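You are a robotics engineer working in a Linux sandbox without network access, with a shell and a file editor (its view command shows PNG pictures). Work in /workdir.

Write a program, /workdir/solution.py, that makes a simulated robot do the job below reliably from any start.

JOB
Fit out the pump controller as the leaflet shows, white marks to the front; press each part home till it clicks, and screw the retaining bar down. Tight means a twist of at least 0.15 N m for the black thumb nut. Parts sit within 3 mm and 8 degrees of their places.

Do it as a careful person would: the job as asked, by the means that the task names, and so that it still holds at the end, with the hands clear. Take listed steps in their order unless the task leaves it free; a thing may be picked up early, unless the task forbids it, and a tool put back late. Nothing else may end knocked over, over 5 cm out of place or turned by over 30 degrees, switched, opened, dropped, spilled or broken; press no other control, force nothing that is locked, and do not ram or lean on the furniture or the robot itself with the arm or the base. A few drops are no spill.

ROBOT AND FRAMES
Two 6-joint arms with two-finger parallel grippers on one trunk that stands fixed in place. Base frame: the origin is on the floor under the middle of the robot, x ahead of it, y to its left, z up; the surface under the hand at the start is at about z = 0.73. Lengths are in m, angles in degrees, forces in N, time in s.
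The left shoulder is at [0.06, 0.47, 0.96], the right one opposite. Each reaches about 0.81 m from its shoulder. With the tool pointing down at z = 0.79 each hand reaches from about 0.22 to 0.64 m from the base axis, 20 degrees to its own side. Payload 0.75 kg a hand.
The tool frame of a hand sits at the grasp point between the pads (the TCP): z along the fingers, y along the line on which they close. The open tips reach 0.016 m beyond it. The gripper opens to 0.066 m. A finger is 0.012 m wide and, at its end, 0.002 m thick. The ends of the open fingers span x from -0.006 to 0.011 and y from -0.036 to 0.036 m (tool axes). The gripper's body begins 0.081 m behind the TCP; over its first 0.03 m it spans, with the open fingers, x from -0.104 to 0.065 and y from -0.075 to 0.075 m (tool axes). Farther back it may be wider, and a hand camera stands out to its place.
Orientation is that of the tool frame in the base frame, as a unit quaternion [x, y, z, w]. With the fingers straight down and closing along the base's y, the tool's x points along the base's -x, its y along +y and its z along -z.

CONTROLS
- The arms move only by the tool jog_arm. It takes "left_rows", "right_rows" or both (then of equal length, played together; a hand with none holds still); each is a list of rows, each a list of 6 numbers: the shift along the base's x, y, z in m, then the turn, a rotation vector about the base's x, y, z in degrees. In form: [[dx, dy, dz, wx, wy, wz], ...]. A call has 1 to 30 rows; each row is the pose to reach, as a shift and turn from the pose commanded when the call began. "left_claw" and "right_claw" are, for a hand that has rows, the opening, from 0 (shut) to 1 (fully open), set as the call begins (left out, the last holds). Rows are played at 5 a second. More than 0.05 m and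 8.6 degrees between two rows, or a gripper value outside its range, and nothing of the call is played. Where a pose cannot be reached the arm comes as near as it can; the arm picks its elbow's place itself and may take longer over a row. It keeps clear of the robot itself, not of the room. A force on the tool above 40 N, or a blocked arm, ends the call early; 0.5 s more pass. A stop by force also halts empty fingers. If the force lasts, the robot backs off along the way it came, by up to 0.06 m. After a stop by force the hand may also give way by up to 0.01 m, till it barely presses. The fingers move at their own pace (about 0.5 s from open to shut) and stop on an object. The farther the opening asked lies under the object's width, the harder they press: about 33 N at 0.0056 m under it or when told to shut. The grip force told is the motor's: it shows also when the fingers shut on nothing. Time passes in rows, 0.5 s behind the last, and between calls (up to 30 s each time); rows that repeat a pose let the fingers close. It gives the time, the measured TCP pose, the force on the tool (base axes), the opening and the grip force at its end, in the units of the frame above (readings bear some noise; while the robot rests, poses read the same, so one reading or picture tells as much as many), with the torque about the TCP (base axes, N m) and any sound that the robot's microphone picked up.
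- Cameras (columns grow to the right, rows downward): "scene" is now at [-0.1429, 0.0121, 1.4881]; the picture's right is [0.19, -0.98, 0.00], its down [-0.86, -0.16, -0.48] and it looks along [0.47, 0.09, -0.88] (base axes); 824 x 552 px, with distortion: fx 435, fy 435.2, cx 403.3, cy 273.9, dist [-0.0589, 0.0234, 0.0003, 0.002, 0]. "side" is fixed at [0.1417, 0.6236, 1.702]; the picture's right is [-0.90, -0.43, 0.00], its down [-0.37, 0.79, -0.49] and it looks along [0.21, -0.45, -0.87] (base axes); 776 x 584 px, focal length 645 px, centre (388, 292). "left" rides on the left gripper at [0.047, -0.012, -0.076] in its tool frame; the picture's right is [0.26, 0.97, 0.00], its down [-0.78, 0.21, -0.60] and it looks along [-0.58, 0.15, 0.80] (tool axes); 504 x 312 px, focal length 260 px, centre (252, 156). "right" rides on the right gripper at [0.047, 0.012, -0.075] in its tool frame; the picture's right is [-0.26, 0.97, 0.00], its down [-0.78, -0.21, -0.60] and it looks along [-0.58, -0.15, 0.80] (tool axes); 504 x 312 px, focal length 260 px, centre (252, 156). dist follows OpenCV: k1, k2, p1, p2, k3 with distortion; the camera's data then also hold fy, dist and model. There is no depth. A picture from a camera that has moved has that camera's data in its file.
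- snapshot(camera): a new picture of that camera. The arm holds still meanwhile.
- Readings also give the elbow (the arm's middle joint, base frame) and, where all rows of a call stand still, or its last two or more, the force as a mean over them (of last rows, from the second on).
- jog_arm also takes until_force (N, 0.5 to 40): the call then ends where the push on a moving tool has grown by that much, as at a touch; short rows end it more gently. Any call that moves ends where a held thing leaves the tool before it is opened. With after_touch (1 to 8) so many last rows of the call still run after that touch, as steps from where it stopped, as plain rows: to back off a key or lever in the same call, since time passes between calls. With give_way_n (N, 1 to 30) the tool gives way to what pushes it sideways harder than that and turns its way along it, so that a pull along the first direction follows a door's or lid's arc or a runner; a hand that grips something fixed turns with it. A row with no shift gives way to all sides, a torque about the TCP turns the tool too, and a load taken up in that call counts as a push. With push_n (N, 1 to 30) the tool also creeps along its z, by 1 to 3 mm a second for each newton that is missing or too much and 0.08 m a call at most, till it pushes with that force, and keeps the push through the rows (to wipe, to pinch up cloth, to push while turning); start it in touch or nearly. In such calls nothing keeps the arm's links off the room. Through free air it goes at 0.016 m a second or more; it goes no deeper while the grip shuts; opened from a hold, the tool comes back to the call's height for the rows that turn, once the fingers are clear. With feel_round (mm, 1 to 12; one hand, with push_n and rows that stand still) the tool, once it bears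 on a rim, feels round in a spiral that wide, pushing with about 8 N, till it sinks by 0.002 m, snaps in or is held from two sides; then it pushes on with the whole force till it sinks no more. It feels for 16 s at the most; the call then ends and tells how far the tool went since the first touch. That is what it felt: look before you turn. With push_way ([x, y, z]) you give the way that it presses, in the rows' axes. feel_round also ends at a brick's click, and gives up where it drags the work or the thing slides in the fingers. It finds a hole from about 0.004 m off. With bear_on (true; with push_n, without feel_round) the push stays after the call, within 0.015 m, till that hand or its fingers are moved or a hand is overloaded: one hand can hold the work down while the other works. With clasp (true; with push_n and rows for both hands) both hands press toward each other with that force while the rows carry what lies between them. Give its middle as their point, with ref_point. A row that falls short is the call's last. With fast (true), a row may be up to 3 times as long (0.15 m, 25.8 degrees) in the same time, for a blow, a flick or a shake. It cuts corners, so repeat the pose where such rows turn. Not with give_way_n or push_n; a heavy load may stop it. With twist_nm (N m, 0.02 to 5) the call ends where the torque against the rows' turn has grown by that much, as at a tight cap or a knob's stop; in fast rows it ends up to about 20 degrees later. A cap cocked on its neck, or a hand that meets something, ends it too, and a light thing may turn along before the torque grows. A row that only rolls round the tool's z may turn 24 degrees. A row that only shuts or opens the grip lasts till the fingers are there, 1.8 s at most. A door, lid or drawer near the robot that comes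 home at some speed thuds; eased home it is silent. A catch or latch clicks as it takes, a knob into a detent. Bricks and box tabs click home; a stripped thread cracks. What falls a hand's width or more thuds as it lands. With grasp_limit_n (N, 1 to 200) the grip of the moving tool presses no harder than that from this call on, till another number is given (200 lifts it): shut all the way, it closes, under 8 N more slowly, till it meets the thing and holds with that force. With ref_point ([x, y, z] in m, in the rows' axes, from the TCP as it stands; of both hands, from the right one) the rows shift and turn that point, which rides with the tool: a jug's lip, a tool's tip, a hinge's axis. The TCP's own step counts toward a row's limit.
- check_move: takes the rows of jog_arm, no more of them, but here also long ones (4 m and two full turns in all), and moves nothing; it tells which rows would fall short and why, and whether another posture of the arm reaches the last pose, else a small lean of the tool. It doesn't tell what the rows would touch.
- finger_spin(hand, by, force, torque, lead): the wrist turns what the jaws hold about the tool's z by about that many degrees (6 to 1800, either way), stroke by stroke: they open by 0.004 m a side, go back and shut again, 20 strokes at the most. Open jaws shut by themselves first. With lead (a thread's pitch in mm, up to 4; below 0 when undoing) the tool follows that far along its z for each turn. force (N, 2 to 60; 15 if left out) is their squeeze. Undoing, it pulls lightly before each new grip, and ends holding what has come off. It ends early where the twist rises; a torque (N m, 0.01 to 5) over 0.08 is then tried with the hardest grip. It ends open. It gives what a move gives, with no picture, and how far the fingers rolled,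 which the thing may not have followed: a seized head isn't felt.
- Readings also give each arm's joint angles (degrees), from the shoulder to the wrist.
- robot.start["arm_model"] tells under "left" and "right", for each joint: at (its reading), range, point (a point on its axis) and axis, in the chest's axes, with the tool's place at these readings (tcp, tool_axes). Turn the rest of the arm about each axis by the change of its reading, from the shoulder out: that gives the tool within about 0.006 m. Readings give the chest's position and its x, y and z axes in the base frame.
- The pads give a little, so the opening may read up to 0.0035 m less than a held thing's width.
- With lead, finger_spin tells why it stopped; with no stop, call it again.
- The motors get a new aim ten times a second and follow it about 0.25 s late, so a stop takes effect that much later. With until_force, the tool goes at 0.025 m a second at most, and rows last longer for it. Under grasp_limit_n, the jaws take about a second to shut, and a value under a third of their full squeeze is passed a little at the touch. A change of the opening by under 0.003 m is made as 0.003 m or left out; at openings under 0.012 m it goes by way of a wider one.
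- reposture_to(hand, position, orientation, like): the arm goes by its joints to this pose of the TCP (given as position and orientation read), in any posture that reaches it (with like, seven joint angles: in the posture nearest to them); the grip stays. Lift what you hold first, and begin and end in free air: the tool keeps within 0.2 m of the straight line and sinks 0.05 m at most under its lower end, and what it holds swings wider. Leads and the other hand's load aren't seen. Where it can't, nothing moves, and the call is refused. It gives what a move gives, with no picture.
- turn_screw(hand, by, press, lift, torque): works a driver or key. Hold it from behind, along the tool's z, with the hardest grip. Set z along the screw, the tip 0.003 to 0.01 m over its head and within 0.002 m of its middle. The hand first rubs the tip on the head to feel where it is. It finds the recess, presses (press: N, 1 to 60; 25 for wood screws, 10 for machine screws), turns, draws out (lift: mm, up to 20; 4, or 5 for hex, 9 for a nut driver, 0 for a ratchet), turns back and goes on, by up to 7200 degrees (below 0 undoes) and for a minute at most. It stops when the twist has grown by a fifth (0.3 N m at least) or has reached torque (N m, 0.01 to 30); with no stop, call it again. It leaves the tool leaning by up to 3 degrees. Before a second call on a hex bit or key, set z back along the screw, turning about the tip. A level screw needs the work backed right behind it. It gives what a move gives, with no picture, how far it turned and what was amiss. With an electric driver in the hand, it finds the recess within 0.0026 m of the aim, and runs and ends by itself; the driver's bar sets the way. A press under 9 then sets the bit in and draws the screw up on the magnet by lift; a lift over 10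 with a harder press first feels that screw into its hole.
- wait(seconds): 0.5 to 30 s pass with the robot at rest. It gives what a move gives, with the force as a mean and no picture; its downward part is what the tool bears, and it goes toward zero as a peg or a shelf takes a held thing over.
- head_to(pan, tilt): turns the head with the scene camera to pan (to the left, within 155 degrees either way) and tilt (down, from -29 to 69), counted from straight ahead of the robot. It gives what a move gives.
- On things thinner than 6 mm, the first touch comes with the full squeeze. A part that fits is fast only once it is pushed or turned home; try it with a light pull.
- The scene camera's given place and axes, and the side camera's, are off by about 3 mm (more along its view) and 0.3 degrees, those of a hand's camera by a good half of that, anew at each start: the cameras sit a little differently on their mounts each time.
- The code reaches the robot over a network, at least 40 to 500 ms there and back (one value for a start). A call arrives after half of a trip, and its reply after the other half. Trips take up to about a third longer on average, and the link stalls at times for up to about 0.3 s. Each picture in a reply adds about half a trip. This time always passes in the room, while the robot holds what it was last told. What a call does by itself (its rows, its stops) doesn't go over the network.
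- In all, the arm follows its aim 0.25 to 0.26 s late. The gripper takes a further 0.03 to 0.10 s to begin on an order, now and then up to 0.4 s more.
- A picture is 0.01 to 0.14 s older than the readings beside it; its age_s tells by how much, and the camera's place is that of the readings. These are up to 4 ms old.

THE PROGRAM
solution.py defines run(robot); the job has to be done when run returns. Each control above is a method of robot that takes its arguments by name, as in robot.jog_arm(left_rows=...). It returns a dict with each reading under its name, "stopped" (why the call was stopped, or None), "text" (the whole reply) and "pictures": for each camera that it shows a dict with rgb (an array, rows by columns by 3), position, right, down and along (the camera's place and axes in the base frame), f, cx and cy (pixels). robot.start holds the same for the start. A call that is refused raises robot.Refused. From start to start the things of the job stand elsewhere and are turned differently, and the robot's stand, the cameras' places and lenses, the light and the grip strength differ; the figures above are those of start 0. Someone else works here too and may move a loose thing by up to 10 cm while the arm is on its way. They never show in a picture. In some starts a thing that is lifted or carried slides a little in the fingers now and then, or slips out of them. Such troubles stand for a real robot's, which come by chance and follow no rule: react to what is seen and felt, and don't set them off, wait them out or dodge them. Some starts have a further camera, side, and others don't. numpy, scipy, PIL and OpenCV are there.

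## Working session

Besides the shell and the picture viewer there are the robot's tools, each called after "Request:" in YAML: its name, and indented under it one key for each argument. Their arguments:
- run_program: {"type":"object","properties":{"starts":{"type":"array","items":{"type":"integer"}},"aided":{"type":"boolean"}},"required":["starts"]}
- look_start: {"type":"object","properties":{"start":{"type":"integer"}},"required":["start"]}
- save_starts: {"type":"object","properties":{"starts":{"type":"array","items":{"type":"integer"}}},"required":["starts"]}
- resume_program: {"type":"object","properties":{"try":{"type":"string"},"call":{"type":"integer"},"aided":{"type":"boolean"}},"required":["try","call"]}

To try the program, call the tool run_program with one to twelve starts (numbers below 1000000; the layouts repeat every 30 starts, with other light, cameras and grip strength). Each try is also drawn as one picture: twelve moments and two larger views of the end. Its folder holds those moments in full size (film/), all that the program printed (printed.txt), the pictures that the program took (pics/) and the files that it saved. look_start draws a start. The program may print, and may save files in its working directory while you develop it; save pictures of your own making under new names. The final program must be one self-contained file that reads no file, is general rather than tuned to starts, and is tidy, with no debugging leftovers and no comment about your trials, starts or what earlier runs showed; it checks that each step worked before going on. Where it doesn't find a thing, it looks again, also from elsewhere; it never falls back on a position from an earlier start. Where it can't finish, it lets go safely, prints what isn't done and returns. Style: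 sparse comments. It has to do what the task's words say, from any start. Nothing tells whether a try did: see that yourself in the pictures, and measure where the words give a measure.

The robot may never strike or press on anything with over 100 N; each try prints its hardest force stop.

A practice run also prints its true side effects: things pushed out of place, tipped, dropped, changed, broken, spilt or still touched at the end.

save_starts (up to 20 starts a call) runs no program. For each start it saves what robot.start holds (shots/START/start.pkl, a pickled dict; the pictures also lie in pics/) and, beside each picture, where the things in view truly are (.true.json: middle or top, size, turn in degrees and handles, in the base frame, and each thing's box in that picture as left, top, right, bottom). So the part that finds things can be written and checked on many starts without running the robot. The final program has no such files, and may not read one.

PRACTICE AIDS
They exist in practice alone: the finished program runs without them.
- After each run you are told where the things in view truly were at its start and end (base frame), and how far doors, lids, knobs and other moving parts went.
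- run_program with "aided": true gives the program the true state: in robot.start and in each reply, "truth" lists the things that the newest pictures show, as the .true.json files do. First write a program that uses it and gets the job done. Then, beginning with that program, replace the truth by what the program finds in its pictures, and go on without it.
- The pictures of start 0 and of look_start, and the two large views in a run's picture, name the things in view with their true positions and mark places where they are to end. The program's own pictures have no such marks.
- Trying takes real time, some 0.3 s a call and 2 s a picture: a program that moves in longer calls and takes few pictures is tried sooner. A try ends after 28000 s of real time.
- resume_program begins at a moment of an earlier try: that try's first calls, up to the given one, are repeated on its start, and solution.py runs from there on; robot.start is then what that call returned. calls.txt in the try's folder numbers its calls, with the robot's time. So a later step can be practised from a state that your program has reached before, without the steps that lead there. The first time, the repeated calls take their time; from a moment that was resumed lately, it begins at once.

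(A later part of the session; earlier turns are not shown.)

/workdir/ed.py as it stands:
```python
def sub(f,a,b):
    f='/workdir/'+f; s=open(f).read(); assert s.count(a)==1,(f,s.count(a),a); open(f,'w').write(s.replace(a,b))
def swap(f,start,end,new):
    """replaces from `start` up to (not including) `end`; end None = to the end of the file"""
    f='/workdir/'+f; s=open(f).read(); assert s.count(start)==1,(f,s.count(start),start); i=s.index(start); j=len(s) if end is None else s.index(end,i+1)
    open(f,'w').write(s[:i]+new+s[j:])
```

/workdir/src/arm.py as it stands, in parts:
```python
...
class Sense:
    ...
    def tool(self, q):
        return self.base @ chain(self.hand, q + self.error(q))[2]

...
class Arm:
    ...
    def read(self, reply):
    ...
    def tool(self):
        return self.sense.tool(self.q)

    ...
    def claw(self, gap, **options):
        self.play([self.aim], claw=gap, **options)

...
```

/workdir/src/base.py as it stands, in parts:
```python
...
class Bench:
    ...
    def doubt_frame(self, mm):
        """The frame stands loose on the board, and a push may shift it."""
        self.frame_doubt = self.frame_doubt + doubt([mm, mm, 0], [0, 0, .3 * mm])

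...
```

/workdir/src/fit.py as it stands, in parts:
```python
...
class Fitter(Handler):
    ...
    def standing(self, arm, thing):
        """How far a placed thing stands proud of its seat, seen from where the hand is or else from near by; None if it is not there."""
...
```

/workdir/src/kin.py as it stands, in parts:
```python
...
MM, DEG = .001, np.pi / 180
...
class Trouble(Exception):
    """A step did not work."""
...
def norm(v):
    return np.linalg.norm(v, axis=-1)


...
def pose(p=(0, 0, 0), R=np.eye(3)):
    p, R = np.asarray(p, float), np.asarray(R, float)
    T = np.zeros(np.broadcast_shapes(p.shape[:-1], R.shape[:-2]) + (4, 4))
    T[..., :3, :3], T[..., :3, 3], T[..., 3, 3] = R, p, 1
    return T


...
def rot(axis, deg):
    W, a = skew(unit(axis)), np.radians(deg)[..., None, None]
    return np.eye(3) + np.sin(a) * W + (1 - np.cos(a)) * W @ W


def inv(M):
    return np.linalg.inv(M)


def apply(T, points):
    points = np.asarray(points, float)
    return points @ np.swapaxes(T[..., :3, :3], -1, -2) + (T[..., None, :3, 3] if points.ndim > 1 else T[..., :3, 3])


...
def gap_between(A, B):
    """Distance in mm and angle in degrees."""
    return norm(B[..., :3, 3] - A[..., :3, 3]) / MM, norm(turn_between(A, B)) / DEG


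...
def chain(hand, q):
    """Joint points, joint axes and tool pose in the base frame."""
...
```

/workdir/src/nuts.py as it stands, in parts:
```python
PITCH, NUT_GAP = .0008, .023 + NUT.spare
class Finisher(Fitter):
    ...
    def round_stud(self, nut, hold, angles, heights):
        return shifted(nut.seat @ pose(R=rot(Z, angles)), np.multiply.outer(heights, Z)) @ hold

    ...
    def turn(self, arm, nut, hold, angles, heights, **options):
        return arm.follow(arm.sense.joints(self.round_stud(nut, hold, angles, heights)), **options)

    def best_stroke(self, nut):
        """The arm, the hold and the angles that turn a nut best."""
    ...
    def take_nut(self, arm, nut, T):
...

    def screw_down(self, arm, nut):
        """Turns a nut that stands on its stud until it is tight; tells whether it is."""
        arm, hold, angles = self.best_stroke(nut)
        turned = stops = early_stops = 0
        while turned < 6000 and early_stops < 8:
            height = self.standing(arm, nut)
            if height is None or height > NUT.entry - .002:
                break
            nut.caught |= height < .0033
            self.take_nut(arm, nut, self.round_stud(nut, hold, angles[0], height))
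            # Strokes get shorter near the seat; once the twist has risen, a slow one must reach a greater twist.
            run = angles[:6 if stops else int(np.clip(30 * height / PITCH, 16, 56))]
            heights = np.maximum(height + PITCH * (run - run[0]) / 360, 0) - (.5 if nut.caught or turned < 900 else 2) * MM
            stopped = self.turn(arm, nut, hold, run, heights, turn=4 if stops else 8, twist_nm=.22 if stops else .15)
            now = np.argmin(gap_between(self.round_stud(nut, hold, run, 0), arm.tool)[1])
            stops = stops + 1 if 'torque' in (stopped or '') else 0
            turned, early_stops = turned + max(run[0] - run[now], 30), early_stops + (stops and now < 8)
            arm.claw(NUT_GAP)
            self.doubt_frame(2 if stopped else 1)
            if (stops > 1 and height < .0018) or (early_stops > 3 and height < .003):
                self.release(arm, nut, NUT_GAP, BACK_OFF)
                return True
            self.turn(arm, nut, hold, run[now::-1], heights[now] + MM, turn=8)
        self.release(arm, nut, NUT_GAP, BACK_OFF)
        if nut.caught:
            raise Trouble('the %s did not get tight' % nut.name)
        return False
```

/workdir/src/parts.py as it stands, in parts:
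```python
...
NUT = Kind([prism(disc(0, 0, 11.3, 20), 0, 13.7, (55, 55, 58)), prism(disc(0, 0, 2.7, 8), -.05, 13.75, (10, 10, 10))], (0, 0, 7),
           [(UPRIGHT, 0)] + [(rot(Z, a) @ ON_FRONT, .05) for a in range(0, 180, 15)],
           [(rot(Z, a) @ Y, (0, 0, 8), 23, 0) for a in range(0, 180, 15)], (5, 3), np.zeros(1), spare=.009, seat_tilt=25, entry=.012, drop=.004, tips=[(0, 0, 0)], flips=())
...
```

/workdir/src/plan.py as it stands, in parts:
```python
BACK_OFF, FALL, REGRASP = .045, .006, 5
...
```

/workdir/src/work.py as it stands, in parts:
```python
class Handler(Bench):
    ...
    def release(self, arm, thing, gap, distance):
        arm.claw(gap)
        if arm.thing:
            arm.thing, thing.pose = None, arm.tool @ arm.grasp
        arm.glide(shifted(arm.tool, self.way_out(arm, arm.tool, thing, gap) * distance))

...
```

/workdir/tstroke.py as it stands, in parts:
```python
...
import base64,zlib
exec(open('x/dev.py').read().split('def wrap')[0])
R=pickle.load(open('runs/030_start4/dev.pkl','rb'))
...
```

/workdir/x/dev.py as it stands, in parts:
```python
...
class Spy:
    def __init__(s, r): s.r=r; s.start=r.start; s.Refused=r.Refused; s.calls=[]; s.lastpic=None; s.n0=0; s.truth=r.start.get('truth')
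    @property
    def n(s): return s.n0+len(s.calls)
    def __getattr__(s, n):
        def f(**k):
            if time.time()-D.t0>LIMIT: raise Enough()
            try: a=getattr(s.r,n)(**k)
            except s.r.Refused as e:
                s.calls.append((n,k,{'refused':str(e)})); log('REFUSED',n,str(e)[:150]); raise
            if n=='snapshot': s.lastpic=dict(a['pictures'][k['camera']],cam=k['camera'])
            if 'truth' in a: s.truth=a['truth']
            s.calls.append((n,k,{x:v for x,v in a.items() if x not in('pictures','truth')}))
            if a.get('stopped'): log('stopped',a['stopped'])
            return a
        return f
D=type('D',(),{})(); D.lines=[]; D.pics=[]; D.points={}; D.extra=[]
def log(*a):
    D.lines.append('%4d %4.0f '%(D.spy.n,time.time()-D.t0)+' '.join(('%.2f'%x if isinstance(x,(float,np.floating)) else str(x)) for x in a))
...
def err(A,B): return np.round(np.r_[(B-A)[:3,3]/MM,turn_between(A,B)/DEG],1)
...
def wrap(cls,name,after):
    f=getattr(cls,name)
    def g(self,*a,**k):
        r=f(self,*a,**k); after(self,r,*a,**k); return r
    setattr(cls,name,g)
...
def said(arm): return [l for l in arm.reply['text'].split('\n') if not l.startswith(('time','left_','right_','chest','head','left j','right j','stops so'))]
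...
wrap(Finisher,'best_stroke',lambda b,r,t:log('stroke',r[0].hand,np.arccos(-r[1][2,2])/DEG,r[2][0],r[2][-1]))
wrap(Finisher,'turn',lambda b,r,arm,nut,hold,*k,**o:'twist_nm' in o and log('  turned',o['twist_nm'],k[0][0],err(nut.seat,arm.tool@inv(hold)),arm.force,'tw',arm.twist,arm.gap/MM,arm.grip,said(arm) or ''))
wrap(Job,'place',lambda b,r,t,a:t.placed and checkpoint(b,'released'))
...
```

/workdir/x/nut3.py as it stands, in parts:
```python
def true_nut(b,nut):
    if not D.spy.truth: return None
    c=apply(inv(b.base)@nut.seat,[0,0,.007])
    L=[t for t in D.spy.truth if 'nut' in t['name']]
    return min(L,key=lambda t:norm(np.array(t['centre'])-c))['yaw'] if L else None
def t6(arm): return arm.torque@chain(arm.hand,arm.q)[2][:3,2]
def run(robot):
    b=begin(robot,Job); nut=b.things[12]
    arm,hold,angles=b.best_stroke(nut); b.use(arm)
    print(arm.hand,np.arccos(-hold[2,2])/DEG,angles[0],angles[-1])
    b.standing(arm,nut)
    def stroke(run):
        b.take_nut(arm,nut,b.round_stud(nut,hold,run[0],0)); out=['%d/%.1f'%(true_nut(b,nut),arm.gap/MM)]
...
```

```bash
cd /workdir; cat src/main.py; cat src/fit.py; cat blob.py; cat build.py; cat stats.py; cat lg.py
```

```text
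class Job(Finisher):
    """The steps of the leaflet."""

    def install(self, thing):
        """Brings a thing to its seat and makes it fast there, trying again where that fails."""
        fasten = {BAR: self.lies_home, NUT: self.screw_down}.get(thing.kind, self.press_home)
        arm, troubles = None, 0
        for attempt in range(16):
            try:
                arm = arm if thing.placed else self.place(thing, attempt)
                if thing.placed and fasten(arm, thing):
                    thing.pose, thing.placed, thing.done = thing.seat, True, True
                    return self.rebuild()
                thing.placed = False
            except Lost:
                pass
            except (Trouble, self.robot.Refused):
                troubles += 1
                if troubles > 4:
                    raise
                thing.rough |= not thing.placed
                self.recover()
        raise Trouble('the %s did not go in' % thing.name)

    def place(self, thing, attempt):
        """One try at getting a thing into its socket or slot, or onto its studs; gives the arm."""
        insert = self.onto_studs if thing.kind.drop else self.into_slot if thing.kind.racked else self.into_socket
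        arm = self.fetch(thing)
        arm.clicks = 0
        try:
            entered = insert(arm, pose(rng.normal(size=3) * [1, 1, 0] * .6 * MM * (attempt > 1) - Y * thing.drift))
        except Lost:  # it may have fallen into its place
            entered, thing.pose = True, thing.seat
        if entered:
            self.release(arm, thing, thing.kind.opening(arm.width), .03)
            arm.settle(arm.tool, 0, 1)
            thing.placed = True
            return arm
        thing.shunned.append((arm, self.over(arm, 0)))
        thing.drift = thing.kind.racked * np.clip(self.aside(arm)[1] / 2, -.003, .003)
        self.lift_off(arm)
        if attempt % 4 == 3:
            thing.votes *= 0
            self.put_away(arm)
            self.recover()

    def lift_off(self, arm):
        entry = arm.thing.kind.entry
        arm.glide(shifted(arm.tool, Z * (entry + .012 - min(self.height(arm), entry))), step=4)
        self.study(arm)

    def back_off(self):
        """Raises the hand in use a little."""
        if self.busy:
            self.busy.glide(shifted(self.busy.tool, Z * .03))

    def recover(self):
        """Gets the arms out of the way and makes sure where the frame stands."""
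        with contextlib.suppress(Trouble, Lost, self.robot.Refused):
            self.back_off()
            self.overview(15)

    def put_away(self, arm):
        """Sets the held thing down at a free place."""
        planner = Planner(self, arm.thing)
        places = planner.places(600)
        costs = planner.rate(places, np.arange(len(planner.holds)) == len(planner.holds) - 1, 50, FALL)[:, planner.arms.index(arm), -1]
        for k in np.argsort(costs)[:5]:
            if arm.thing and np.isfinite(costs[k]):
                with contextlib.suppress(Trouble, Lost):
                    self.set_down(arm, places[k])

    def work(self):
        self.set_up()
        for thing in sorted(self.things, key=lambda t: t.sure):
            if not thing.stands:
                with contextlib.suppress(Trouble):
                    self.find(thing)
        for thing in self.things:
            self.install(thing)

    def clear_hands(self):
        if self.busy and self.busy.thing:
            self.put_away(self.busy)
        with contextlib.suppress(Trouble, Lost, self.robot.Refused):
            self.use(None)
        with contextlib.suppress(Lost, self.robot.Refused):
            self.back_off()


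def run(robot):
    job = Job(robot)
    try:
        job.work()
    except (Trouble, robot.Refused) as trouble:
        print('Stopped: %s.' % trouble)
    job.clear_hands()
    left = [thing.name for thing in job.things if not thing.done]
    print('Not done: %s.' % ', '.join(left) if left else 'All parts are fitted and both nuts are tight.')


def swung(point, x, y, roll, pitch):
    """A turn (degrees) about a point, with a level shift (mm)."""
    return pose(point + np.array([x, y, 0]) * MM, rot(X, roll) @ rot(Y, pitch)) @ pose(-point)


@contextlib.contextmanager
def shunning(arm, thing, T):
    """Notes a tool pose as one to avoid if the arm has trouble getting there."""
    try:
        yield
    except Trouble:
        thing.shunned.append((arm, T))
        raise


class Fitter(Handler):
    """Puts the parts in their places."""

    def fetch(self, thing):
        """Takes a thing, regripping it as needed, and holds it over its seat; gives the arm."""
        for _ in range(25):
            if self.busy and self.busy.thing and thing.kind.racked and (self.busy.grasp @ self.busy.hold)[2, 3] > .008:
                with contextlib.suppress(Lost, Trouble):
                    self.grip_deeper(self.busy)
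            if not any(arm.thing for arm in self.arms.values()):
                self.find(thing)
            arm, hold, width, P, is_seat = Planner(self, thing).next_step()
            with contextlib.suppress(Lost), shunning(arm, thing, (P if arm.thing else thing.pose) @ hold):
                if not arm.thing:
                    self.pick(arm, thing, hold, width)
                elif not is_seat:
                    self.set_down(arm, P)
                else:
                    thing.lean = pose(R=rot(Y, -np.arcsin(P[2, 0]) / DEG))
                    thing.seat = P @ inv(thing.lean)
                    arm.travel(self.over(arm, thing.kind.entry + .018), self.room())
                    if self.study(arm) < 3:
                        return arm
        raise Trouble('the %s could not be taken to its place' % thing.name)

    def over(self, arm, height, offset=pose()):
        """The tool's pose that holds the thing this high over its seat."""
        return shifted(arm.thing.seat @ offset @ arm.thing.lean, Z * height) @ inv(arm.grasp)

    def height(self, arm):
        tips = arm.thing.kind.tips
        return (apply(arm.tool @ arm.grasp, tips) - apply(arm.thing.seat, tips))[:, 2].max()

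    def aside(self, arm):
        """How far the held thing's tip is off its seat, along the seat's x and y."""
        tip = arm.thing.kind.tips.mean(0)
        return (apply(inv(arm.thing.seat) @ arm.tool @ arm.grasp, tip) - tip)[:2]

    def line_up(self, arm, height, offset, within=.5):
        self.hold_still(arm, lambda: self.over(arm, height, offset), within)

    def bear(self, arm, force):
        """Presses the held thing straight down, righting it about its tip."""
        seat, tip = arm.thing.seat, arm.thing.kind.tips.mean(0)
        upright = shifted(seat, apply(arm.tool @ arm.grasp, tip) - apply(seat, tip))
        return arm.bear(upright @ inv(arm.grasp), force, apply(arm.grasp, tip))

    def into_socket(self, arm, offset):
        """Brings a plug's tip into its socket and pushes it down; tells whether it is in."""
        entry = arm.thing.kind.entry
        self.line_up(arm, entry + .003, offset)
        arm.glide(self.over(arm, entry - .004, offset), step=2)
        self.bear(arm, 8)
        for reach in 2, 1.5:
            if self.height(arm) > entry - .0033 and not arm.clicks:
                self.doubt_frame(2)
                arm.feel(reach, 12)
                self.bear(arm, 18)
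        if self.height(arm) < entry - .0033:
            self.push(arm)
        self.bear(arm, 0)
        self.study(arm)
        return arm.clicks or (self.height(arm) < entry - .0015 and norm(self.aside(arm)) < .0025)

    def into_slot(self, arm, offset):
        """Dips a card's front corner between the guides, rights the card against the front one and pushes it down."""
        entry, corner = arm.thing.kind.entry, arm.thing.kind.tips[0]
        self.line_up(arm, entry + .008, offset @ swung(corner, 3, 0, 0, -5), 1)
        steps = (-4, 3, -5), (-4.5, -2.3, -5), (-6, -2.3, -2.5), (-8, -2, 0), (-11, 0, 0)
        way = [self.over(arm, entry + z * MM, offset @ swung(corner, x, 0, 0, pitch)) for z, x, pitch in steps]
        arm.follow(arm.sense.joints(np.array(way)), step=2.5, turn=1)
        self.study(arm)
        if self.height(arm) > entry - .005 or abs(self.aside(arm)[1]) > .004:
            return False
        for x, y, roll in (0, 0, 0), (-2, 1.5, 0), (0, 0, 1.5), (2, -1.5, 0), (0, 0, -1.5), (-3, 0, 1), (3, 0, -1), (0, 0, 0):
            offset = swung(Z * .035, x, y, roll, 0)
            arm.glide(self.over(arm, .012, offset), step=4)
            arm.glide(self.over(arm, 0, offset), step=2)
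            self.push(arm)
            if arm.clicks or self.height(arm) < .0025:
                break
        self.bear(arm, 0)
        self.study(arm)
        return arm.clicks or (.0015 < self.height(arm) < .007 and abs(self.aside(arm)[1]) < .003)

    def push(self, arm):
        """Pushes the held thing down, harder and harder, until it clicks."""
        force = 18
        self.doubt_frame(1)
        for _ in range(12):
            before = self.height(arm)
            if arm.clicks or force > (34 if before < .008 else 26) or self.bear(arm, force):
                break
            force += 8 * (before - self.height(arm) < .8 * MM)

    def rise(self, pic, thing):
        """How far a thing stands proud of its seat in a picture, or None if it is not on the seat."""
        fits = [part_fit(pic, thing.kind, T, self.scenery(thing), doubt([.3, .3, 1.5], [1.2, 1.2, .7]) + carried(inv(T), pic.spread), (4, 2.5, 2))
                for T in shifted(thing.seat, np.outer(np.arange(0, thing.kind.highest, .002), Z))]
        fit = self.last_fit = max(fits, key=lambda f: f.score - .003 * f.surprise)
        return max((fit.on_board - thing.seat)[2, 3], 0) if fit.score > .35 else None

    def standing(self, arm, thing):
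        """How far a placed thing stands proud of its seat, seen from where the hand is or else from near by; None if it is not there."""
        for distance in (0,) * (arm is self.busy) + (.08, .12):
            if distance:
                self.use(arm)
                self.view(arm, apply(thing.seat, thing.kind.centre), distance + thing.kind.radius)
            pic = self.look(arm)
            rise = self.rise(pic, thing)
            if rise is not None:
                thing.pose = shifted(thing.seat, Z * rise)
                return rise
        if not pic.placed or thing.caught:
            raise Trouble('the %s cannot be seen in its place' % thing.name)
        thing.placed = False
        self.check(pic, thing)

    def poke(self, arm, thing, forces):
        """Presses on a thing's top with the shut fingers."""
        top, tip = apply(thing.pose, thing.kind.top), np.array([PAD_X, 0, TIP])
        T = pose(top + Z * .025 - LEANS @ tip, LEANS)
        low = shifted(T, -Z * .032)
        T = T[(np.minimum(arm.slack(T), arm.slack(low)) > 2) & (arm.clearance(low, self.room(thing), 0) > .003)]
        arm.claw(0)
        over = self.go_to_any(arm, T[np.argsort(np.abs(arm.sense.joints(T) - arm.q).max(1) + 8 * T[:, 2, 2])], self.room(), .004)
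        self.look(arm)
        arm.glide(shifted(over, -Z * .019))
        arm.settle(shifted(over, -Z * .019), 1, 2, tip[None])
        arm.glide(shifted(over, -Z * .026), step=2)
        self.doubt_frame(1)
        for force in forces:
            if arm.bear(shifted(over, Z * (arm.tool - over)[2, 3]), force, tip) or arm.clicks:
                break
        arm.glide(over, step=4)
        arm.claw(.05)
        arm.settle(arm.tool, 0, 1)

    def press_home(self, arm, thing):
        """Presses a thing that stands in its socket until it has clicked; tells whether it is home."""
        for forces in (12, 24, 31, 36), (20, 34, 48), (20, 34, 60), None:
            rise = self.standing(arm, thing)
            if arm.clicks and (rise or 0) < .006:
                return True
            if rise is None or not forces:
                break
            self.poke(arm, thing, forces)
        thing.rough = True
        return False
import pickle,sys,base64,zlib
R=pickle.load(open(f'runs/{sys.argv[1]}/dev.pkl','rb'))
if len(sys.argv)==2: print({n:p[0] for n,p in R['points'].items()})
else:
    open('x/blob.py','w').write('BLOB=%r\n'%base64.b64encode(zlib.compress(R['points'][int(sys.argv[2])][1])))
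    print(R['points'][int(sys.argv[2])][0])
import sys
mods=open('/workdir/src/ORDER').read().split()
s=''.join(open(f'/workdir/src/{m}.py').read() for m in mods)
for f in sys.argv[1:]: s+='\n\n'+open(f).read()
compile(s,'solution.py','exec')
open('/workdir/solution.py','w').write(s)
print(len(s.splitlines()),'lines')
import sys,re,glob,collections
for run in sorted(glob.glob(f'runs/{sys.argv[1]}_start*')):
    out=[];c=collections.Counter();t0=0
    try: L=open(run+'/log.txt').read().split('\n')
    except FileNotFoundError: continue
    for l in L:
        m=re.match(r'\s*(\d+)\s+(\d+)\s+(.*)',l)
        if not m: continue
        s=m[3]
        for k,p in (('p','picked True'),('x','picked False'),('F',r'IN (False|0)'),('f','feel'),('k','POKED'),('S','stopped.*(40 N|blocked)'),('L','stopped.*left the tool'),('B','BACK OFF [^N]'),('n','confirm.* False'),('r','confirm.*ROUGH'),('Z','FLIPPED'),('s',r'study.*moved ([3-9]|\d\d)')):
            if re.search(p,s) and (k in 'Zsnr' or re.match(p,s)): c[k]+=1
        if s.startswith(('## point done','## point end','## point surv')):
            w=s.split()[3] if 'done' in s else s.split()[2]
            out.append(w[:4]+':'+''.join(k+(str(n) if n>1 else '') for k,n in c.items())); c.clear()
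    print(run[5:],' '.join(out),m[2] if m else L[-2].split()[1])
import sys,re
# lg.py run from to [skip regex]
L=open(f'/workdir/runs/{sys.argv[1]}/log.txt').read().split('\n')
a,b=int(sys.argv[2]),int(sys.argv[3]); skip=sys.argv[4] if len(sys.argv)>4 else r'study p\d+ firm.*moved 0\.|confirm.*True'
for l in L:
    m=re.match(r'\s*(\d+)\s+(\d+) (.*)',l)
    if m and a<=int(m[1])<=b and not (skip and re.search(skip,l)):
        s=re.sub(r'\s+',' ',m[3]).replace('[ ','[').replace(' ]',']').replace('. ',' ').replace("the right tool went since the first touch",'went').replace("the left tool went since the first touch",'went').replace('; the commanded pose is now the measured one','')
        print(m[1],s[:int(sys.argv[5]) if len(sys.argv)>5 else 150])
```

```bash
cd /workdir; for r in runs/039* runs/040* runs/041* runs/042*; do echo == $r; find $r -name printed.txt | head -1 | xargs cat | cut -c1-170 | head -64; done
```

```text
== runs/039_start28
left 0.0 120.0 -210.0
{'name': 'black thumb nut', 'centre': [0.43, 0.072, 0.87], 'size': [0.023, 0.023, 0.014], 'yaw': 55.0, 'tilt': 0, 'foot_top_z': [0.863, 0.877]}
0.5 0.0 t6 -0.08 gap 21.7 (55.0, 0.87) 
1.0 0.1 t6 -0.12 gap 21.7 (55.0, 0.87) 
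1.5 0.5 t6 -0.15 gap 21.7 (55.0, 0.87) 
2.0 1.1 t6 -0.14 gap 21.7 (55.0, 0.87) 
2.5 1.8 t6 -0.11 gap 21.5 (55.0, 0.87) 
3.0 2.0 t6 -0.16 gap 21.5 (55.0, 0.87) 
3.5 2.8 t6 -0.08 gap 21.5 (55.0, 0.87) 
4.0 3.1 t6 -0.09 gap 21.5 (55.0, 0.87) 
5.0 4.2 t6 -0.10 gap 21.3 (55.0, 0.87) 
6.0 5.6 t6 -0.04 gap 21.1 (55.0, 0.87) 
7.0 6.4 t6 -0.11 gap 21.1 (55.0, 0.87) 
8.0 7.0 t6 -0.19 gap 21.1 (55.0, 0.87) 
9.0 7.8 t6 -0.18 gap 20.9 (55.0, 0.87) 
10.0 8.4 t6 -0.20 gap 20.9 (55.0, 0.87) 
11.0 9.2 t6 -0.28 gap 20.7 (55.0, 0.87) 
12.0 9.8 t6 -0.28 gap 20.7 (54.0, 0.87) 
13.0 10.6 t6 -0.38 gap 20.7 (54.0, 0.87) 
14.0 11.2 t6 -0.44 gap 20.7 (54.0, 0.87) 
13.0 11.5 t6 -0.21 gap 20.7 (54.0, 0.87) 
12.0 11.5 t6 -0.11 gap 20.7 (54.0, 0.87) 
11.0 11.5 t6 0.06 gap 20.7 (54.0, 0.87) 
10.0 11.3 t6 0.20 gap 20.7 (54.0, 0.87) 
9.0 10.9 t6 0.24 gap 20.7 (54.0, 0.87) 
8.0 10.2 t6 0.35 gap 20.7 (54.0, 0.87) 
7.0 9.5 t6 0.36 gap 20.7 (55.0, 0.87) 
6.0 8.4 t6 0.37 gap 20.7 (56.0, 0.87) 
5.0 7.4 t6 0.34 gap 20.7 (57.0, 0.87) 
4.0 6.4 t6 0.34 gap 20.7 (58.0, 0.87) 
3.0 5.3 t6 0.31 gap 20.7 (59.0, 0.87) 
2.0 4.1 t6 0.30 gap 20.7 (60.0, 0.87) 
1.0 3.2 t6 0.30 gap 20.7 (61.0, 0.87) 
0.0 1.9 t6 0.29 gap 20.7 (62.0, 0.87) 
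-1.0 0.7 t6 0.32 gap 20.7 (63.0, 0.87) 
-2.0 -0.0 t6 0.30 gap 20.7 (64.0, 0.87) 
-5.0 -3.4 t6 0.25 gap 20.7 (67.0, 0.87) 
-8.0 -6.9 t6 0.19 gap 20.7 (71.0, 0.87) 
-11.0 -9.7 t6 0.20 gap 20.7 (74.0, 0.87) 
-14.0 -12.8 t6 0.15 gap 20.7 (77.0, 0.87) 
-17.0 -16.3 t6 0.09 gap 20.7 (80.0, 0.87) 
-20.0 -19.4 t6 0.10 gap 20.7 (83.0, 0.87) 
-23.0 -22.5 t6 0.07 gap 20.7 (87.0, 0.87) 
-26.0 -25.3 t6 0.05 gap 20.7 (89.0, 0.87) 
-29.0 -28.7 t6 0.07 gap 20.7 (93.0, 0.87) 
-32.0 -31.6 t6 0.06 gap 20.7 (96.0, 0.87) 
-35.0 -34.6 t6 0.07 gap 20.7 (99.0, 0.87) 
-38.0 -37.6 t6 0.06 gap 20.7 (102.0, 0.87) 
-41.0 -40.4 t6 0.06 gap 20.7 (105.0, 0.87) 
-44.0 -43.6 t6 0.08 gap 20.7 (108.0, 0.87) 
-47.0 -46.7 t6 0.01 gap 20.7 (111.0, 0.87) 
-50.0 -49.6 t6 0.05 gap 20.7 (114.0, 0.87) 
-53.0 -52.6 t6 0.04 gap 20.7 (117.0, 0.87) 
-56.0 -55.6 t6 0.04 gap 20.7 (120.0, 0.87) 
-59.0 -58.6 t6 0.08 gap 20.7 (123.0, 0.87) 
-62.0 -61.6 t6 0.02 gap 20.7 (126.0, 0.87) 
-65.0 -64.7 t6 0.06 gap 20.7 (129.0, 0.87) 
-68.0 -67.6 t6 0.03 gap 20.7 (132.0, 0.87) 
-71.0 -70.5 t6 0.05 gap 20.7 (135.0, 0.87) 
-74.0 -73.7 t6 0.07 gap 20.7 (138.0, 0.87) 
-77.0 -76.5 t6 0.10 gap 20.7 (141.0, 0.87) 
-80.0 -79.4 t6 0.09 gap 20.7 (144.0, 0.87) 
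-83.0 -82.5 t6 0.10 gap 20.7 (147.0, 0.87) 
-86.0 -85.4 t6 0.06 gap 20.7 (150.0, 0.87) 
== runs/040_start28
left 0.0 120.0 -210.0
{'name': 'black thumb nut', 'centre': [0.43, 0.072, 0.87], 'size': [0.023, 0.023, 0.014], 'yaw': 55.0, 'tilt': 0, 'foot_top_z': [0.863, 0.877]}
3.0 2.2 t6 -0.13 gap 21.5 (55.0, 0.87) 
6.0 5.6 t6 -0.05 gap 21.1 (55.0, 0.87) 
9.0 7.4 t6 -0.20 gap 20.9 (55.0, 0.87) 
10.5 8.5 t6 -0.30 gap 20.7 (55.0, 0.87) 
12.0 9.6 t6 -0.37 gap 20.7 (55.0, 0.87) 
13.5 10.6 t6 -0.39 gap 20.7 (54.0, 0.87) 
15.0 11.8 t6 -0.44 gap 20.7 (53.0, 0.87) 
16.5 13.2 t6 -0.46 gap 20.9 (53.0, 0.87) 
18.0 14.8 t6 -0.50 gap 20.9 (51.0, 0.87) 
19.5 15.8 t6 -0.50 gap 20.9 (51.0, 0.87) 
21.0 17.3 t6 -0.55 gap 20.9 (49.0, 0.87) 
22.5 18.9 t6 -0.50 gap 20.9 (48.0, 0.87) 
24.0 20.1 t6 -0.59 gap 20.9 (47.0, 0.87) 
25.5 21.6 t6 -0.54 gap 21.1 (45.0, 0.87) 
27.0 23.2 t6 -0.58 gap 21.1 (44.0, 0.87) 
28.5 24.5 t6 -0.63 gap 21.1 (43.0, 0.87) 
30.0 25.9 t6 -0.63 gap 21.1 (42.0, 0.87) 
31.5 27.1 t6 -0.61 gap 21.1 (41.0, 0.87) 
33.0 29.0 t6 -0.59 gap 21.3 (40.0, 0.87) 
34.5 30.6 t6 -0.60 gap 21.3 (40.0, 0.87) 
36.0 32.3 t6 -0.58 gap 21.5 (39.0, 0.87) 
37.5 33.9 t6 -0.49 gap 21.7 (39.0, 0.87) 
39.0 35.3 t6 -0.58 gap 21.7 (38.0, 0.87) 
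40.5 36.7 t6 -0.54 gap 21.9 (38.0, 0.87) 
42.0 38.4 t6 -0.51 gap 21.9 (38.0, 0.87) 
43.5 40.4 t6 -0.46 gap 22.0 (37.0, 0.87) 
45.0 41.6 t6 -0.49 gap 22.0 (37.0, 0.87) 
46.5 43.4 t6 -0.44 gap 22.0 (37.0, 0.87) 
48.0 45.2 t6 -0.39 gap 22.2 (36.0, 0.87) 
49.5 46.7 t6 -0.39 gap 22.2 (36.0, 0.87) 
51.0 48.4 t6 -0.41 gap 22.2 (36.0, 0.87) 
52.5 50.1 t6 -0.33 gap 22.2 (36.0, 0.87) 
54.0 51.8 t6 -0.36 gap 22.2 (35.0, 0.87) 
55.5 53.4 t6 -0.28 gap 22.2 (35.0, 0.87) 
57.0 55.1 t6 -0.23 gap 22.2 (35.0, 0.87) 
58.5 56.3 t6 -0.29 gap 22.2 (35.0, 0.87) 
60.0 58.2 t6 -0.24 gap 22.0 (35.0, 0.87) 
61.5 59.9 t6 -0.20 gap 22.0 (35.0, 0.87) 
63.0 61.7 t6 -0.20 gap 21.9 (35.0, 0.87) 
64.5 63.0 t6 -0.21 gap 21.9 (35.0, 0.87) 
66.0 65.0 t6 -0.15 gap 21.7 (35.0, 0.87) 
67.5 66.5 t6 -0.14 gap 21.5 (35.0, 0.87) 
69.0 68.1 t6 -0.11 gap 21.3 (35.0, 0.87) 
756 calls 167 s
== runs/041_start66
right 59.99999999999999 78.0 48.0
h1.3 0.3 - hand 30 nut 30 gap 22.3>22.3 t6 0.07>-0.01 tz 0.12>0.17 [17 10 -2] [ 0.2 -2.6  0.6  1.5 -0.2 -1.7] 
h1.5 None - hand 30 nut 30 gap 20.9>20.9 t6 0.14>0.11 tz 0.04>0.13 [15  8 -2] [ 0.1 -2.2  0.4  0.9 -0.1 -0.7] 
h1.3 0.3 - hand 30 nut 30 gap 22.0>22.0 t6 -0.07>-0.09 tz 0.20>0.17 [14  9 -7] [ 0.3 -2.5  0.2 -1.7 -0.3  2.1] 
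h1.2 None - hand 30 nut 30 gap 22.3>22.3 t6 0.05>0.11 tz -0.19>0.14 [ 14   9 -10] [ 0.2 -2.6  0.1  0.8 -0.2 -0.7] 
h1.3 0.3 - hand 30 nut 28 gap 21.2>20.9 t6 -0.07>-0.05 tz 0.14>0.23 [13  7 -8] [ 0.2 -2.6  0.1 -0.3 -0.1  0.3] 
h1.0 None - hand 30 nut 31 gap 21.6>21.6 t6 -0.00>-0.02 tz 0.10>0.17 [ 16  10 -11] [ 0.2 -2.7  0.2  0.5 -0.  -0.1] 
h1.0 0.3 - hand 30 nut 30 gap 22.3>22.3 t6 0.01>-0.01 tz 0.17>0.13 [5 2 1] [ 0.4 -2.2 -0.1  0.9 -0.7 -0.4] 
h1.0 None - hand 30 nut 28 gap 21.2>21.2 t6 -0.02>0.00 tz -0.08>0.19 [ 6  2 -6] [ 0.3 -2.6  0.4  0.5 -0.4 -0.2] 
h1.0 0.3 - hand 30 nut 31 gap 21.2>21.2 t6 0.01>0.03 tz -0.05>0.17 [11  5 -7] [ 0.3 -2.5  0.3  0.7 -0.5 -0.3] 
h0.8 None - hand 30 nut 30 gap 22.3>22.3 t6 -0.04>-0.10 tz 0.20>0.14 [11  6 -7] [ 0.3 -2.4  0.3  0.  -0.4  0.5] 
h0.7 0.3 - hand 30 nut 29 gap 21.6>21.6 t6 0.11>0.00 tz 0.04>0.15 [8 3 0] [ 0.3 -2.4  0.2  0.3 -0.7  0.4] 
h0.8 None - hand 30 nut 31 gap 21.2>21.2 t6 -0.04>-0.01 tz 0.21>0.10 [14  9 -4] [ 0.2 -2.6 -0.  -1.5  0.   2.1] 
h0.6 0.3 - hand 30 nut 30 gap 22.3>22.3 t6 0.07>0.03 tz 0.18>0.13 [15  9 -9] [ 0.2 -2.5 -0.1 -1.4  0.2  1.6] 
h0.6 None - hand 30 nut 30 gap 22.0>22.0 t6 0.09>-0.13 tz -0.15>0.20 [14  8 -1] [ 0.1 -2.3  0.6  1.8 -0.  -1.5] 
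h0.5 0.3 - hand 30 nut 30 gap 20.9>20.9 t6 -0.01>0.00 tz -0.05>0.19 [ 14   9 -10] [ 0.1 -2.6 -0.  -0.8  0.1  0.9] 
h0.4 None - hand 30 nut 31 gap 22.0>22.0 t6 -0.03>-0.07 tz 0.17>0.17 [16 10 -5] [ 0.2 -2.5  0.2 -0.  -0.4  0.5] 
h0.4 0.3 - hand 30 nut 30 gap 22.3>22.3 t6 0.03>0.02 tz -0.05>0.17 [ 17  11 -11] [ 0.2 -2.7  0.5  1.5 -0.4 -1.3] 
h0.3 None - hand 30 nut 29 gap 21.2>21.2 t6 -0.04>0.03 tz -0.06>0.15 [14  9 -2] [ 0.1 -2.3 -0.  -0.3  0.1  0.7] 
h0.2 0.3 - hand 30 nut 34 gap 21.6>21.2 t6 0.01>-0.00 tz -0.03>0.14 [14  8 -4] [ 0.3 -2.6  0.1  0.1 -0.5  0.5] 
h0.1 None - hand 30 nut 30 gap 22.3>22.3 t6 -0.06>0.05 tz -0.09>0.14 [10  6 -8] [ 0.3 -2.5 -0.  -0.1 -0.5  0.3] 
h0.2 0.3 - hand 30 nut 29 gap 21.6>21.6 t6 -0.04>-0.05 tz 0.02>0.22 [10  6 -7] [ 0.2 -2.5 -0.1 -1.4 -0.3  1.8] 
h0.0 None - hand 30 nut 31 gap 21.2>21.2 t6 0.06>0.06 tz -0.13>0.23 [ 9  4 -8] [ 0.3 -2.6  0.   0.8 -0.6 -0.5] 
h0.0 0.3 - hand 30 nut 31 gap 22.3>22.3 t6 -0.06>0.04 tz 0.11>0.12 [12  8 -9] [ 0.2 -2.6  0.3  1.4 -0.2 -0.9] 
h0.0 None - hand 30 nut 29 gap 22.0>22.0 t6 -0.04>-0.10 tz -0.19>0.25 [ 9  5 -6] [ 0.3 -2.5 -0.1 -0.5 -0.4  1. ] 
h0.0 0.3 - hand 30 nut 29 gap 20.9>20.9 t6 0.12>-0.11 tz -0.12>0.24 [ 9  4 -1] [ 0.2 -2.4  0.   0.7 -0.3  0.1] 
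h0.0 None - hand 30 nut 3 gap 22.3>20.9 t6 -0.05>-0.13 tz 0.25>0.58 [11  5 -2] [ 0.2 -2.6  0.2  1.8 -0.3 -0.9] 
h0.0 0.3 - hand 30 nut 2 gap 22.0>20.9 t6 -0.08>0.01 tz 0.06>0.16 [ 6  2 -7] [ 0.4 -2.6 -0.  -0.3 -0.7  0.9] 
h0.0 None - hand 30 nut 0 gap 22.0>20.9 t6 0.13>-0.09 tz -0.21>0.35 [15  9 -9] [ 0.3 -2.6 -0.1 -1.4 -0.2  1.8] 
h0.0 0.3 - hand 30 nut 1 gap 22.0>20.9 t6 0.06>0.02 tz 0.14>0.30 [11  7 -2] [ 0.2 -2.3  0.1  1.3 -0.1 -0.8] 
h0.0 None - hand 30 nut 1 gap 22.0>20.9 t6 -0.06>0.04 tz 0.28>0.34 [10  6 -8] [ 0.3 -2.6  0.2 -0.3 -0.4  0.5] 
h0.2 0.3 STOP hand 2 nut 0 gap 22.0>22.0 t6 0.13>0.18 tz -0.07>-0.36 [-12  -6   0] [0. 0. 0. 0. 0. 0.] 
h0.0 None - hand 30 nut 16 gap 22.0>22.3 t6 -0.08>-0.14 tz 0.21>0.34 [ 9  5 -6] [ 0.2 -2.4  0.2  2.  -0.4 -1.3] 
h0.0 0.3 STOP hand 9 nut 0 gap 21.2>20.9 t6 0.10>0.04 tz 0.03>-0.27 [-7 -2  0] [0. 0. 0. 0. 0. 0.] 
h0.0 None - hand 30 nut 17 gap 21.2>21.6 t6 0.11>-0.01 tz 0.05>0.33 [11  5 -8] [ 0.2 -2.5 -0.1  0.  -0.3  0.6] 
h0.1 0.3 STOP hand 25 nut 1 gap 22.3>20.9 t6 -0.10>0.01 tz 0.17>-0.25 [-1  3  0] [0. 0. 0. 0. 0. 0.] 
h0.0 None - hand 30 nut 0 gap 22.3>21.2 t6 0.07>-0.14 tz -0.05>0.43 [8 4 0] [ 0.3 -2.1  0.2  0.9 -0.6  0.3] 
h0.8 0.3 STOP hand 24 nut 0 gap 22.3>20.9 t6 0.05>-0.00 tz -0.19>-0.33 [-1  2 -1] [0. 0. 0. 0. 0. 0.] 
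h0.0 None - hand 30 nut 5 gap 22.3>20.9 t6 0.03>-0.15 tz 0.10>0.36 [ 7  2 -5] [ 0.3 -2.5 -0.  -0.6 -0.4  1.3] 
h0.0 0.3 - hand 30 nut 1 gap 22.3>20.9 t6 -0.09>-0.20 tz 0.11>0.32 [10  6 -5] [ 0.2 -2.4  0.2  0.9 -0.3  0.3] 
h0.3 None - hand 30 nut 0 gap 22.3>20.9 t6 0.04>-0.05 tz 0.19>0.43 [15  9 -7] [ 0.1 -2.5  0.4  1.2 -0.2 -0.4] 
h0.0 0.3 - hand 30 nut 2 gap 22.0>20.9 t6 -0.02>-0.02 tz 0.22>0.26 [11  6 -8] [ 0.2 -2.3  0.   0.3 -0.2  0.3] 
h0.2 None - hand 30 nut 0 gap 22.0>20.9 t6 0.01>0.04 tz 0.19>0.35 [12  5 -6] [ 0.2 -2.4  0.4  1.  -0.3 -0.4] 
h0.4 0.3 - hand 30 nut 1 gap 22.0>20.9 t6 -0.02>-0.05 tz -0.24>0.39 [ 9  5 -6] [ 0.2 -2.3  0.   0.  -0.3  0.6] 
h0.0 None - hand 30 nut 0 gap 22.0>20.9 t6 -0.03>0.03 tz 0.26>0.23 [9 4 1] [ 0.2 -2.3  0.1  1.2 -0.3 -0.7] 
1920 calls 1077 s
== runs/042_start66
right 54.99999999999999 258.0 228.0
ccw 24/20.9 29/20.9/-0.11 35/20.9/-0.15 40/20.9/-0.68 40/21.6/-0.40 41/22.0/-0.36
ccw 41/22.0 41/21.6/-0.17 41/20.9/-0.26 42/20.9/-0.24 42/21.2/-0.43 43/22.0/-0.31
ccw 43/22.3 48/22.3/-0.26 51/22.0/-0.35 51/21.6/-0.23 51/20.9/-0.26 52/20.9/-0.29
ccw 52/22.3 57/22.3/-0.23 63/22.3/-0.25 63/22.3/-0.28 63/22.0/-0.30 64/21.6/-0.09
ccw 64/21.2 69/21.2/-0.56 75/21.6/-0.39 80/21.6/-0.32 87/21.6/-0.24 93/21.6/-0.24
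ccw 93/22.3 99/22.3/-0.15 104/22.3/-0.11 110/22.3/-0.22 116/22.3/-0.20 122/22.3/-0.12
ccw 120/21.2 126/21.2/-0.08 132/21.2/-0.11 138/21.2/-0.15 144/21.2/-0.14 149/20.9/-0.10
cw  149/21.2 142/20.9/0.19 136/20.9/0.18 130/21.2/0.49 123/21.2/0.55 116/20.9/0.25
cw  115/22.0 108/22.0/0.20 103/22.0/0.28 96/22.0/0.25 90/22.0/0.26 85/22.0/0.21
cw  85/22.0 85/21.6/0.31 85/20.9/0.23 81/20.9/0.28 76/20.9/0.35 72/20.9/0.51
cw  72/22.3 71/22.3/0.34 71/22.3/0.39 71/22.0/0.21 71/21.2/0.22 71/20.9/0.28
cw  71/22.0 70/22.3/0.35 70/22.3/0.35 70/22.0/0.28 70/21.2/0.20 68/20.9/0.11
cw  68/22.0 68/22.3/0.39 68/22.3/0.32 67/22.0/0.22 64/22.0/0.46 64/21.2/0.05
cw  64/21.6 64/22.0/0.35 64/22.3/0.36 63/22.3/0.27 58/22.3/0.20 58/22.0/0.31
cw  58/20.9 58/21.6/0.36 57/22.0/0.40 56/22.3/0.25 51/22.3/0.54 50/22.3/0.35
cw  50/21.2 50/20.9/0.57 49/21.2/0.30 42/21.2/0.34 37/21.2/0.23 30/21.2/0.26
2097 calls 693 s
```

```bash
cd /workdir; for r in runs/036_* runs/037_* runs/038_*; do echo -n "$(basename $r) "; grep -h "stroke" $r/log.txt | awk '{printf "%s t%d len%d; ", $4,$5,$6-$7}'; grep -B6 "point done black thumb\|point done.*nut" $r/log.txt | grep "rise" | awk '{printf "h%s ", $(NF-8)=="nut"?$(NF-7):$7}'; echo; done; python lg.py 038_start28 640 760 'frame|study' 170 | tail -50
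```

```text
036_start13 
036_start15 
036_start16 
036_start17 
036_start18 
036_start19 
036_start20 
036_start21 
037_start22 left t0 len324; left t0 len330; hnut hnut 
037_start23 left t0 len324; left t0 len324; hnut hnut 
037_start24 left t0 len330; left t0 len330; hnut hnut 
037_start25 left t0 len330; left t0 len324; hnut hnut 
037_start26 left t0 len324; right t0 len324; h0.49 h0.28 
037_start31 left t0 len330; right t30 len90; hnut hnut 
037_start33 left t30 len96; right t55 len24; hnut 
037_start36 
037_start37 left t0 len324; left t0 len324; hnut hnut 
037_start39 left t0 len330; right t0 len330; hnut hnut 
037_start44 left t0 len330; left t0 len324; hnut hnut 
037_start51 left t30 len96; right t55 len24; hnut hnut 
038_start27 left t0 len324; left t0 len324; hnut hnut 
038_start28 left t0 len330; left t0 len330; hnut h0.12 
038_start29 left t0 len330; left t0 len324; hnut hnut 
038_start30 left t0 len330; left t0 len324; hnut hnut 
038_start40 left t0 len324; right t25 len120; hnut hnut 
038_start41 left t0 len324; right t30 len96; hnut hnut 
038_start55 left t0 len330; left t0 len324; hnut hnut 
038_start61 left t0 len330; right t30 len90; hnut hnut 
038_start63 left t30 len84; right t55 len24; hnut hnut 
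038_start66 left t30 len90; right t50 len24; hnut hnut hnut 
038_start69 left t0 len324; right t0 len330; h0.33 hnut 
038_start81 left t30 len96; right t55 len24; hnut hnut hnut 
640  rise p168 right thumb nut 2.28 0.59 [-0.3 0.4 2.3 0.2 0.3 0.1]
645  turned 0.15 120.00 [-0.2 -0.2 2.3 -0.1 0.1 150.2] [9 -10.6 -0.3] tw 0.04 22.20 33.30 
649  rise p169 right thumb nut 1.58 0.57 [-0.1 0.3 1.6 -0.3 0.1 0.]
653  turned 0.15 120.00 [-0.3 -0.2 1.4 0.1 -0 150.] [2.6 -4 -1.7] tw 0.08 20.90 33.50 
657  rise p170 right thumb nut 1.06 0.57 [-0 0.1 1.1 -0.1 -0.1 -0.]
660  turned 0.15 120.00 [0.1 -0.8 1 -0.1 -0.2 -108.1] [11.1 -12 -0.6] tw 0.05 21.90 32.80 
664  rise p171 right thumb nut 0.68 0.59 [0 0.1 0.7 -0.2 0.1 0.]
667  turned 0.15 120.00 [0.3 -0.9 -0.1 0.1 0.1 -24.] [0.2 -0.3 0.6] tw 0.04 22.00 33.00 
670  rise p172 right thumb nut 0.05 0.58 [-0.1 0.2 0.1 0 0.2 -0.]
673  turned 0.15 120.00 [-0.3 -0.9 -0.4 -0.2 -0.1 30.2] [-4.7 3.3 -3.2] tw 0.03 22.20 33.20 
676  rise p173 right thumb nut 0.27 0.58 [-0 0 0.3 -0 0.4 -0.1]
679 stopped stopped in row 7 (left hand): the torque grew by the amount asked
679  turned 0.15 120.00 [0.1 0.8 0.7 0.2 -0 76.6] [-4.5 5.6 -1.] tw -0.11 22.20 32.80 ['stopped in row 7 (left hand): the torque grew by the amount asked']
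682  rise p174 right thumb nut 0 0.59 [-0.1 0.3 -0.2 0.1 0.3 -0.]
687  turned 0.22 120.00 [-0.2 1.5 -1.2 0.4 0.2 90.5] [-9.1 8.8 -0.4] tw 0.11 20.70 33.00 
690  rise p175 right thumb nut 0.27 0.61 [-0 -0 0.3 -0.1 0.1 -0.]
694 stopped stopped in row 2 (left hand): the torque grew by the amount asked
694  turned 0.15 120.00 [0.2 -0.3 0.6 0.3 -0 118.4] [2.3 -2.5 1.6] tw -0.07 21.50 32.30 ['stopped in row 2 (left hand): the torque grew by the amount asked']
697  rise p176 right thumb nut 0.12 0.62 [-0.1 0.1 0.1 0.1 0.3 -0.1]
702 stopped stopped in row 3 (left hand): the torque grew by the amount asked
702  turned 0.22 120.00 [-0.3 0.5 0.4 0.2 0.2 118.7] [-4 5.2 0.4] tw -0.07 21.10 33.50 ['stopped in row 3 (left hand): the torque grew by the amount asked']
705 ## point done right thumb nut
706 BACK OFF None
706 ## point end
```

```bash
cd /workdir; export OMP_NUM_THREADS=1; cat > t.py <<'EOF'
from ed import *
s=open('src/nuts.py').read()
i=s.index('    def screw_down')
s=s[:i]+'''    def screw_down(self, arm, nut):
        """Turns a nut that stands on its stud until it is tight; tells whether it is."""
        arm, hold, angles = self.best_stroke(nut)
        # An upright hand feels the twist; a slanted one goes on until its fingers have slipped round the nut many times.
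        limit, needed = (.3, 3) if hold[2, 2] < -.8 else (.8, 14)
        turned = resisted = 0
        while turned < 7000 and resisted < needed:
            height = self.standing(arm, nut)
            if height is None or height > NUT.entry - .002:
                break
            nut.caught |= height < .0033
            self.take_nut(arm, nut, self.round_stud(nut, hold, angles[0], height))
            run, gap = angles[:int(np.clip(30 * height / PITCH, 12, 56))], arm.gap
            heights = np.maximum(height + PITCH * (run - run[0]) / 360, 0) - (.5 if nut.caught or turned < 900 else 2) * MM
            stopped = self.turn(arm, nut, hold, run, heights, turn=8 if height > PITCH else 4, twist_nm=limit)
            now = np.argmin(gap_between(self.round_stud(nut, hold, run, 0), arm.tool)[1])
            turned += 300 if stopped else run[0] - run[now]
            if height < .0018 and ('torque' in (stopped or '') or abs(arm.gap - gap) > .5 * MM):
                resisted += 1
            else:
                resisted = resisted + needed * (run[0] - run[now]) / 1500 if height < .0005 else max(resisted - 1, 0)
            arm.claw(NUT_GAP)
            self.doubt_frame(2 if stopped else 1)
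            self.turn(arm, nut, hold, run[now::-1], heights[now] + MM, turn=8)
        self.release(arm, nut, NUT_GAP, BACK_OFF)
        if nut.caught and resisted < needed:
            raise Trouble('the %s did not get tight' % nut.name)
        return resisted >= needed
'''
open('src/nuts.py','w').write(s)
s=open('x/dev.py').read()
i=s.index("wrap(Finisher,'turn'"); j=s.index('\n',i)
s=s[:i]+'''def true_nut(b,nut):
    if not D.spy.truth: return None
    c=apply(inv(b.base)@nut.seat,[0,0,.007])
    L=[t for t in D.spy.truth if 'nut' in t['name']]
    return min(L,key=lambda t:norm(np.array(t['centre'])-c))['yaw'] if L else None
def a_take(b,r,arm,nut,T): D.g0=arm.gap; D.y0=true_nut(b,nut)
wrap(Finisher,'take_nut',a_take)
def a_turn(b,r,arm,nut,hold,run,*k,**o):
    if 'twist_nm' in o:
        e=err(nut.seat@pose(R=rot(Z,run[0])),arm.tool@inv(hold))
        log('  turned',o['twist_nm'],'STOP' if r else '-','hand %.0f'%(-e[5]%360),'' if D.y0 is None else 'nut %.0f'%((D.y0-true_nut(b,nut)+5)%360-5),'gap %.1f>%.1f'%(D.g0/MM,arm.gap/MM),'tz %.2f'%arm.torque[2],e[:3],arm.force,arm.grip,[s for s in said(arm) if 'heard' in s] or '')
wrap(Finisher,'turn',a_turn)'''+s[j:]
s=s.replace("        r=f(self,*a,**k); after","        r=f(self,*a,**k); after")
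open('x/dev.py','w').write(s)
sub('src/arm.py','''    @property
    def twist(self):
        """The torque about the vertical that the last joint works against."""
        axis = chain(self.hand, self.q)[2][:3, 2]
        return self.torque @ axis / axis[2]

''','')
EOF
python t.py; python blob.py 038_start81; python blob.py 038_start63;  python blob.py 038_start41; grep -n "\.grip\b" src/*.py
```

```text
{29: 'surveyed', 55: 'over green plug', 72: 'released', 73: 'done green plug', 112: 'over grey plug', 132: 'released', 133: 'done grey plug', 160: 'over rear relay', 185: 'released', 186: 'done rear relay', 240: 'over front relay', 264: 'released', 265: 'done front relay', 290: 'over supply module', 336: 'over supply module', 358: 'released', 359: 'done supply module', 380: 'over red card', 400: 'released', 401: 'done red card', 413: 'over yellow card', 437: 'released', 438: 'done yellow card', 479: 'over blue card', 501: 'released', 502: 'done blue card', 515: 'over black card', 534: 'over black card', 553: 'over black card', 564: 'over black card', 626: 'over black card', 648: 'released', 649: 'done black card', 671: 'over orange card', 694: 'released', 695: 'done orange card', 708: 'over retaining bar', 729: 'released', 730: 'done retaining bar', 760: 'over left thumb nut', 776: 'released', 940: 'done left thumb nut', 950: 'over right thumb nut', 986: 'over right thumb nut', 1005: 'released', 1596: 'done right thumb nut', 1597: 'end'}
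{23: 'surveyed', 65: 'over green plug', 84: 'released', 85: 'done green plug', 111: 'over grey plug', 133: 'released', 134: 'done grey plug', 174: 'over rear relay', 200: 'released', 201: 'done rear relay', 230: 'over front relay', 254: 'released', 255: 'done front relay', 268: 'over supply module', 290: 'released', 291: 'done supply module', 310: 'over red card', 331: 'released', 332: 'done red card', 345: 'over yellow card', 368: 'released', 369: 'done yellow card', 763: 'over blue card', 776: 'released', 777: 'done blue card', 790: 'over black card', 811: 'released', 812: 'done black card', 826: 'over orange card', 840: 'released', 841: 'done orange card', 856: 'over retaining bar', 877: 'released', 878: 'done retaining bar', 903: 'over left thumb nut', 923: 'released', 1102: 'done left thumb nut', 1112: 'over right thumb nut', 1128: 'released', 1666: 'done right thumb nut', 1667: 'end'}
{23: 'surveyed', 51: 'over green plug', 71: 'released', 72: 'done green plug', 97: 'over grey plug', 119: 'over grey plug', 141: 'released', 142: 'done grey plug', 168: 'over rear relay', 193: 'released', 194: 'done rear relay', 219: 'over front relay', 241: 'released', 242: 'done front relay', 255: 'over supply module', 277: 'released', 278: 'done supply module', 295: 'over red card', 310: 'released', 311: 'done red card', 323: 'over yellow card', 337: 'released', 338: 'done yellow card', 351: 'over blue card', 365: 'released', 366: 'done blue card', 378: 'over black card', 394: 'released', 395: 'done black card', 408: 'over orange card', 431: 'released', 432: 'done orange card', 445: 'over retaining bar', 465: 'released', 466: 'done retaining bar', 497: 'over left thumb nut', 512: 'released', 599: 'done left thumb nut', 609: 'over right thumb nut', 626: 'released', 797: 'done right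 thumb nut', 798: 'end'}
src/arm.py:146:        self.gap, self.grip, self.force, self.torque = told['finger_gap'], told['grip_force'], np.array(told['force']), np.array(told['ft_torque'])
```

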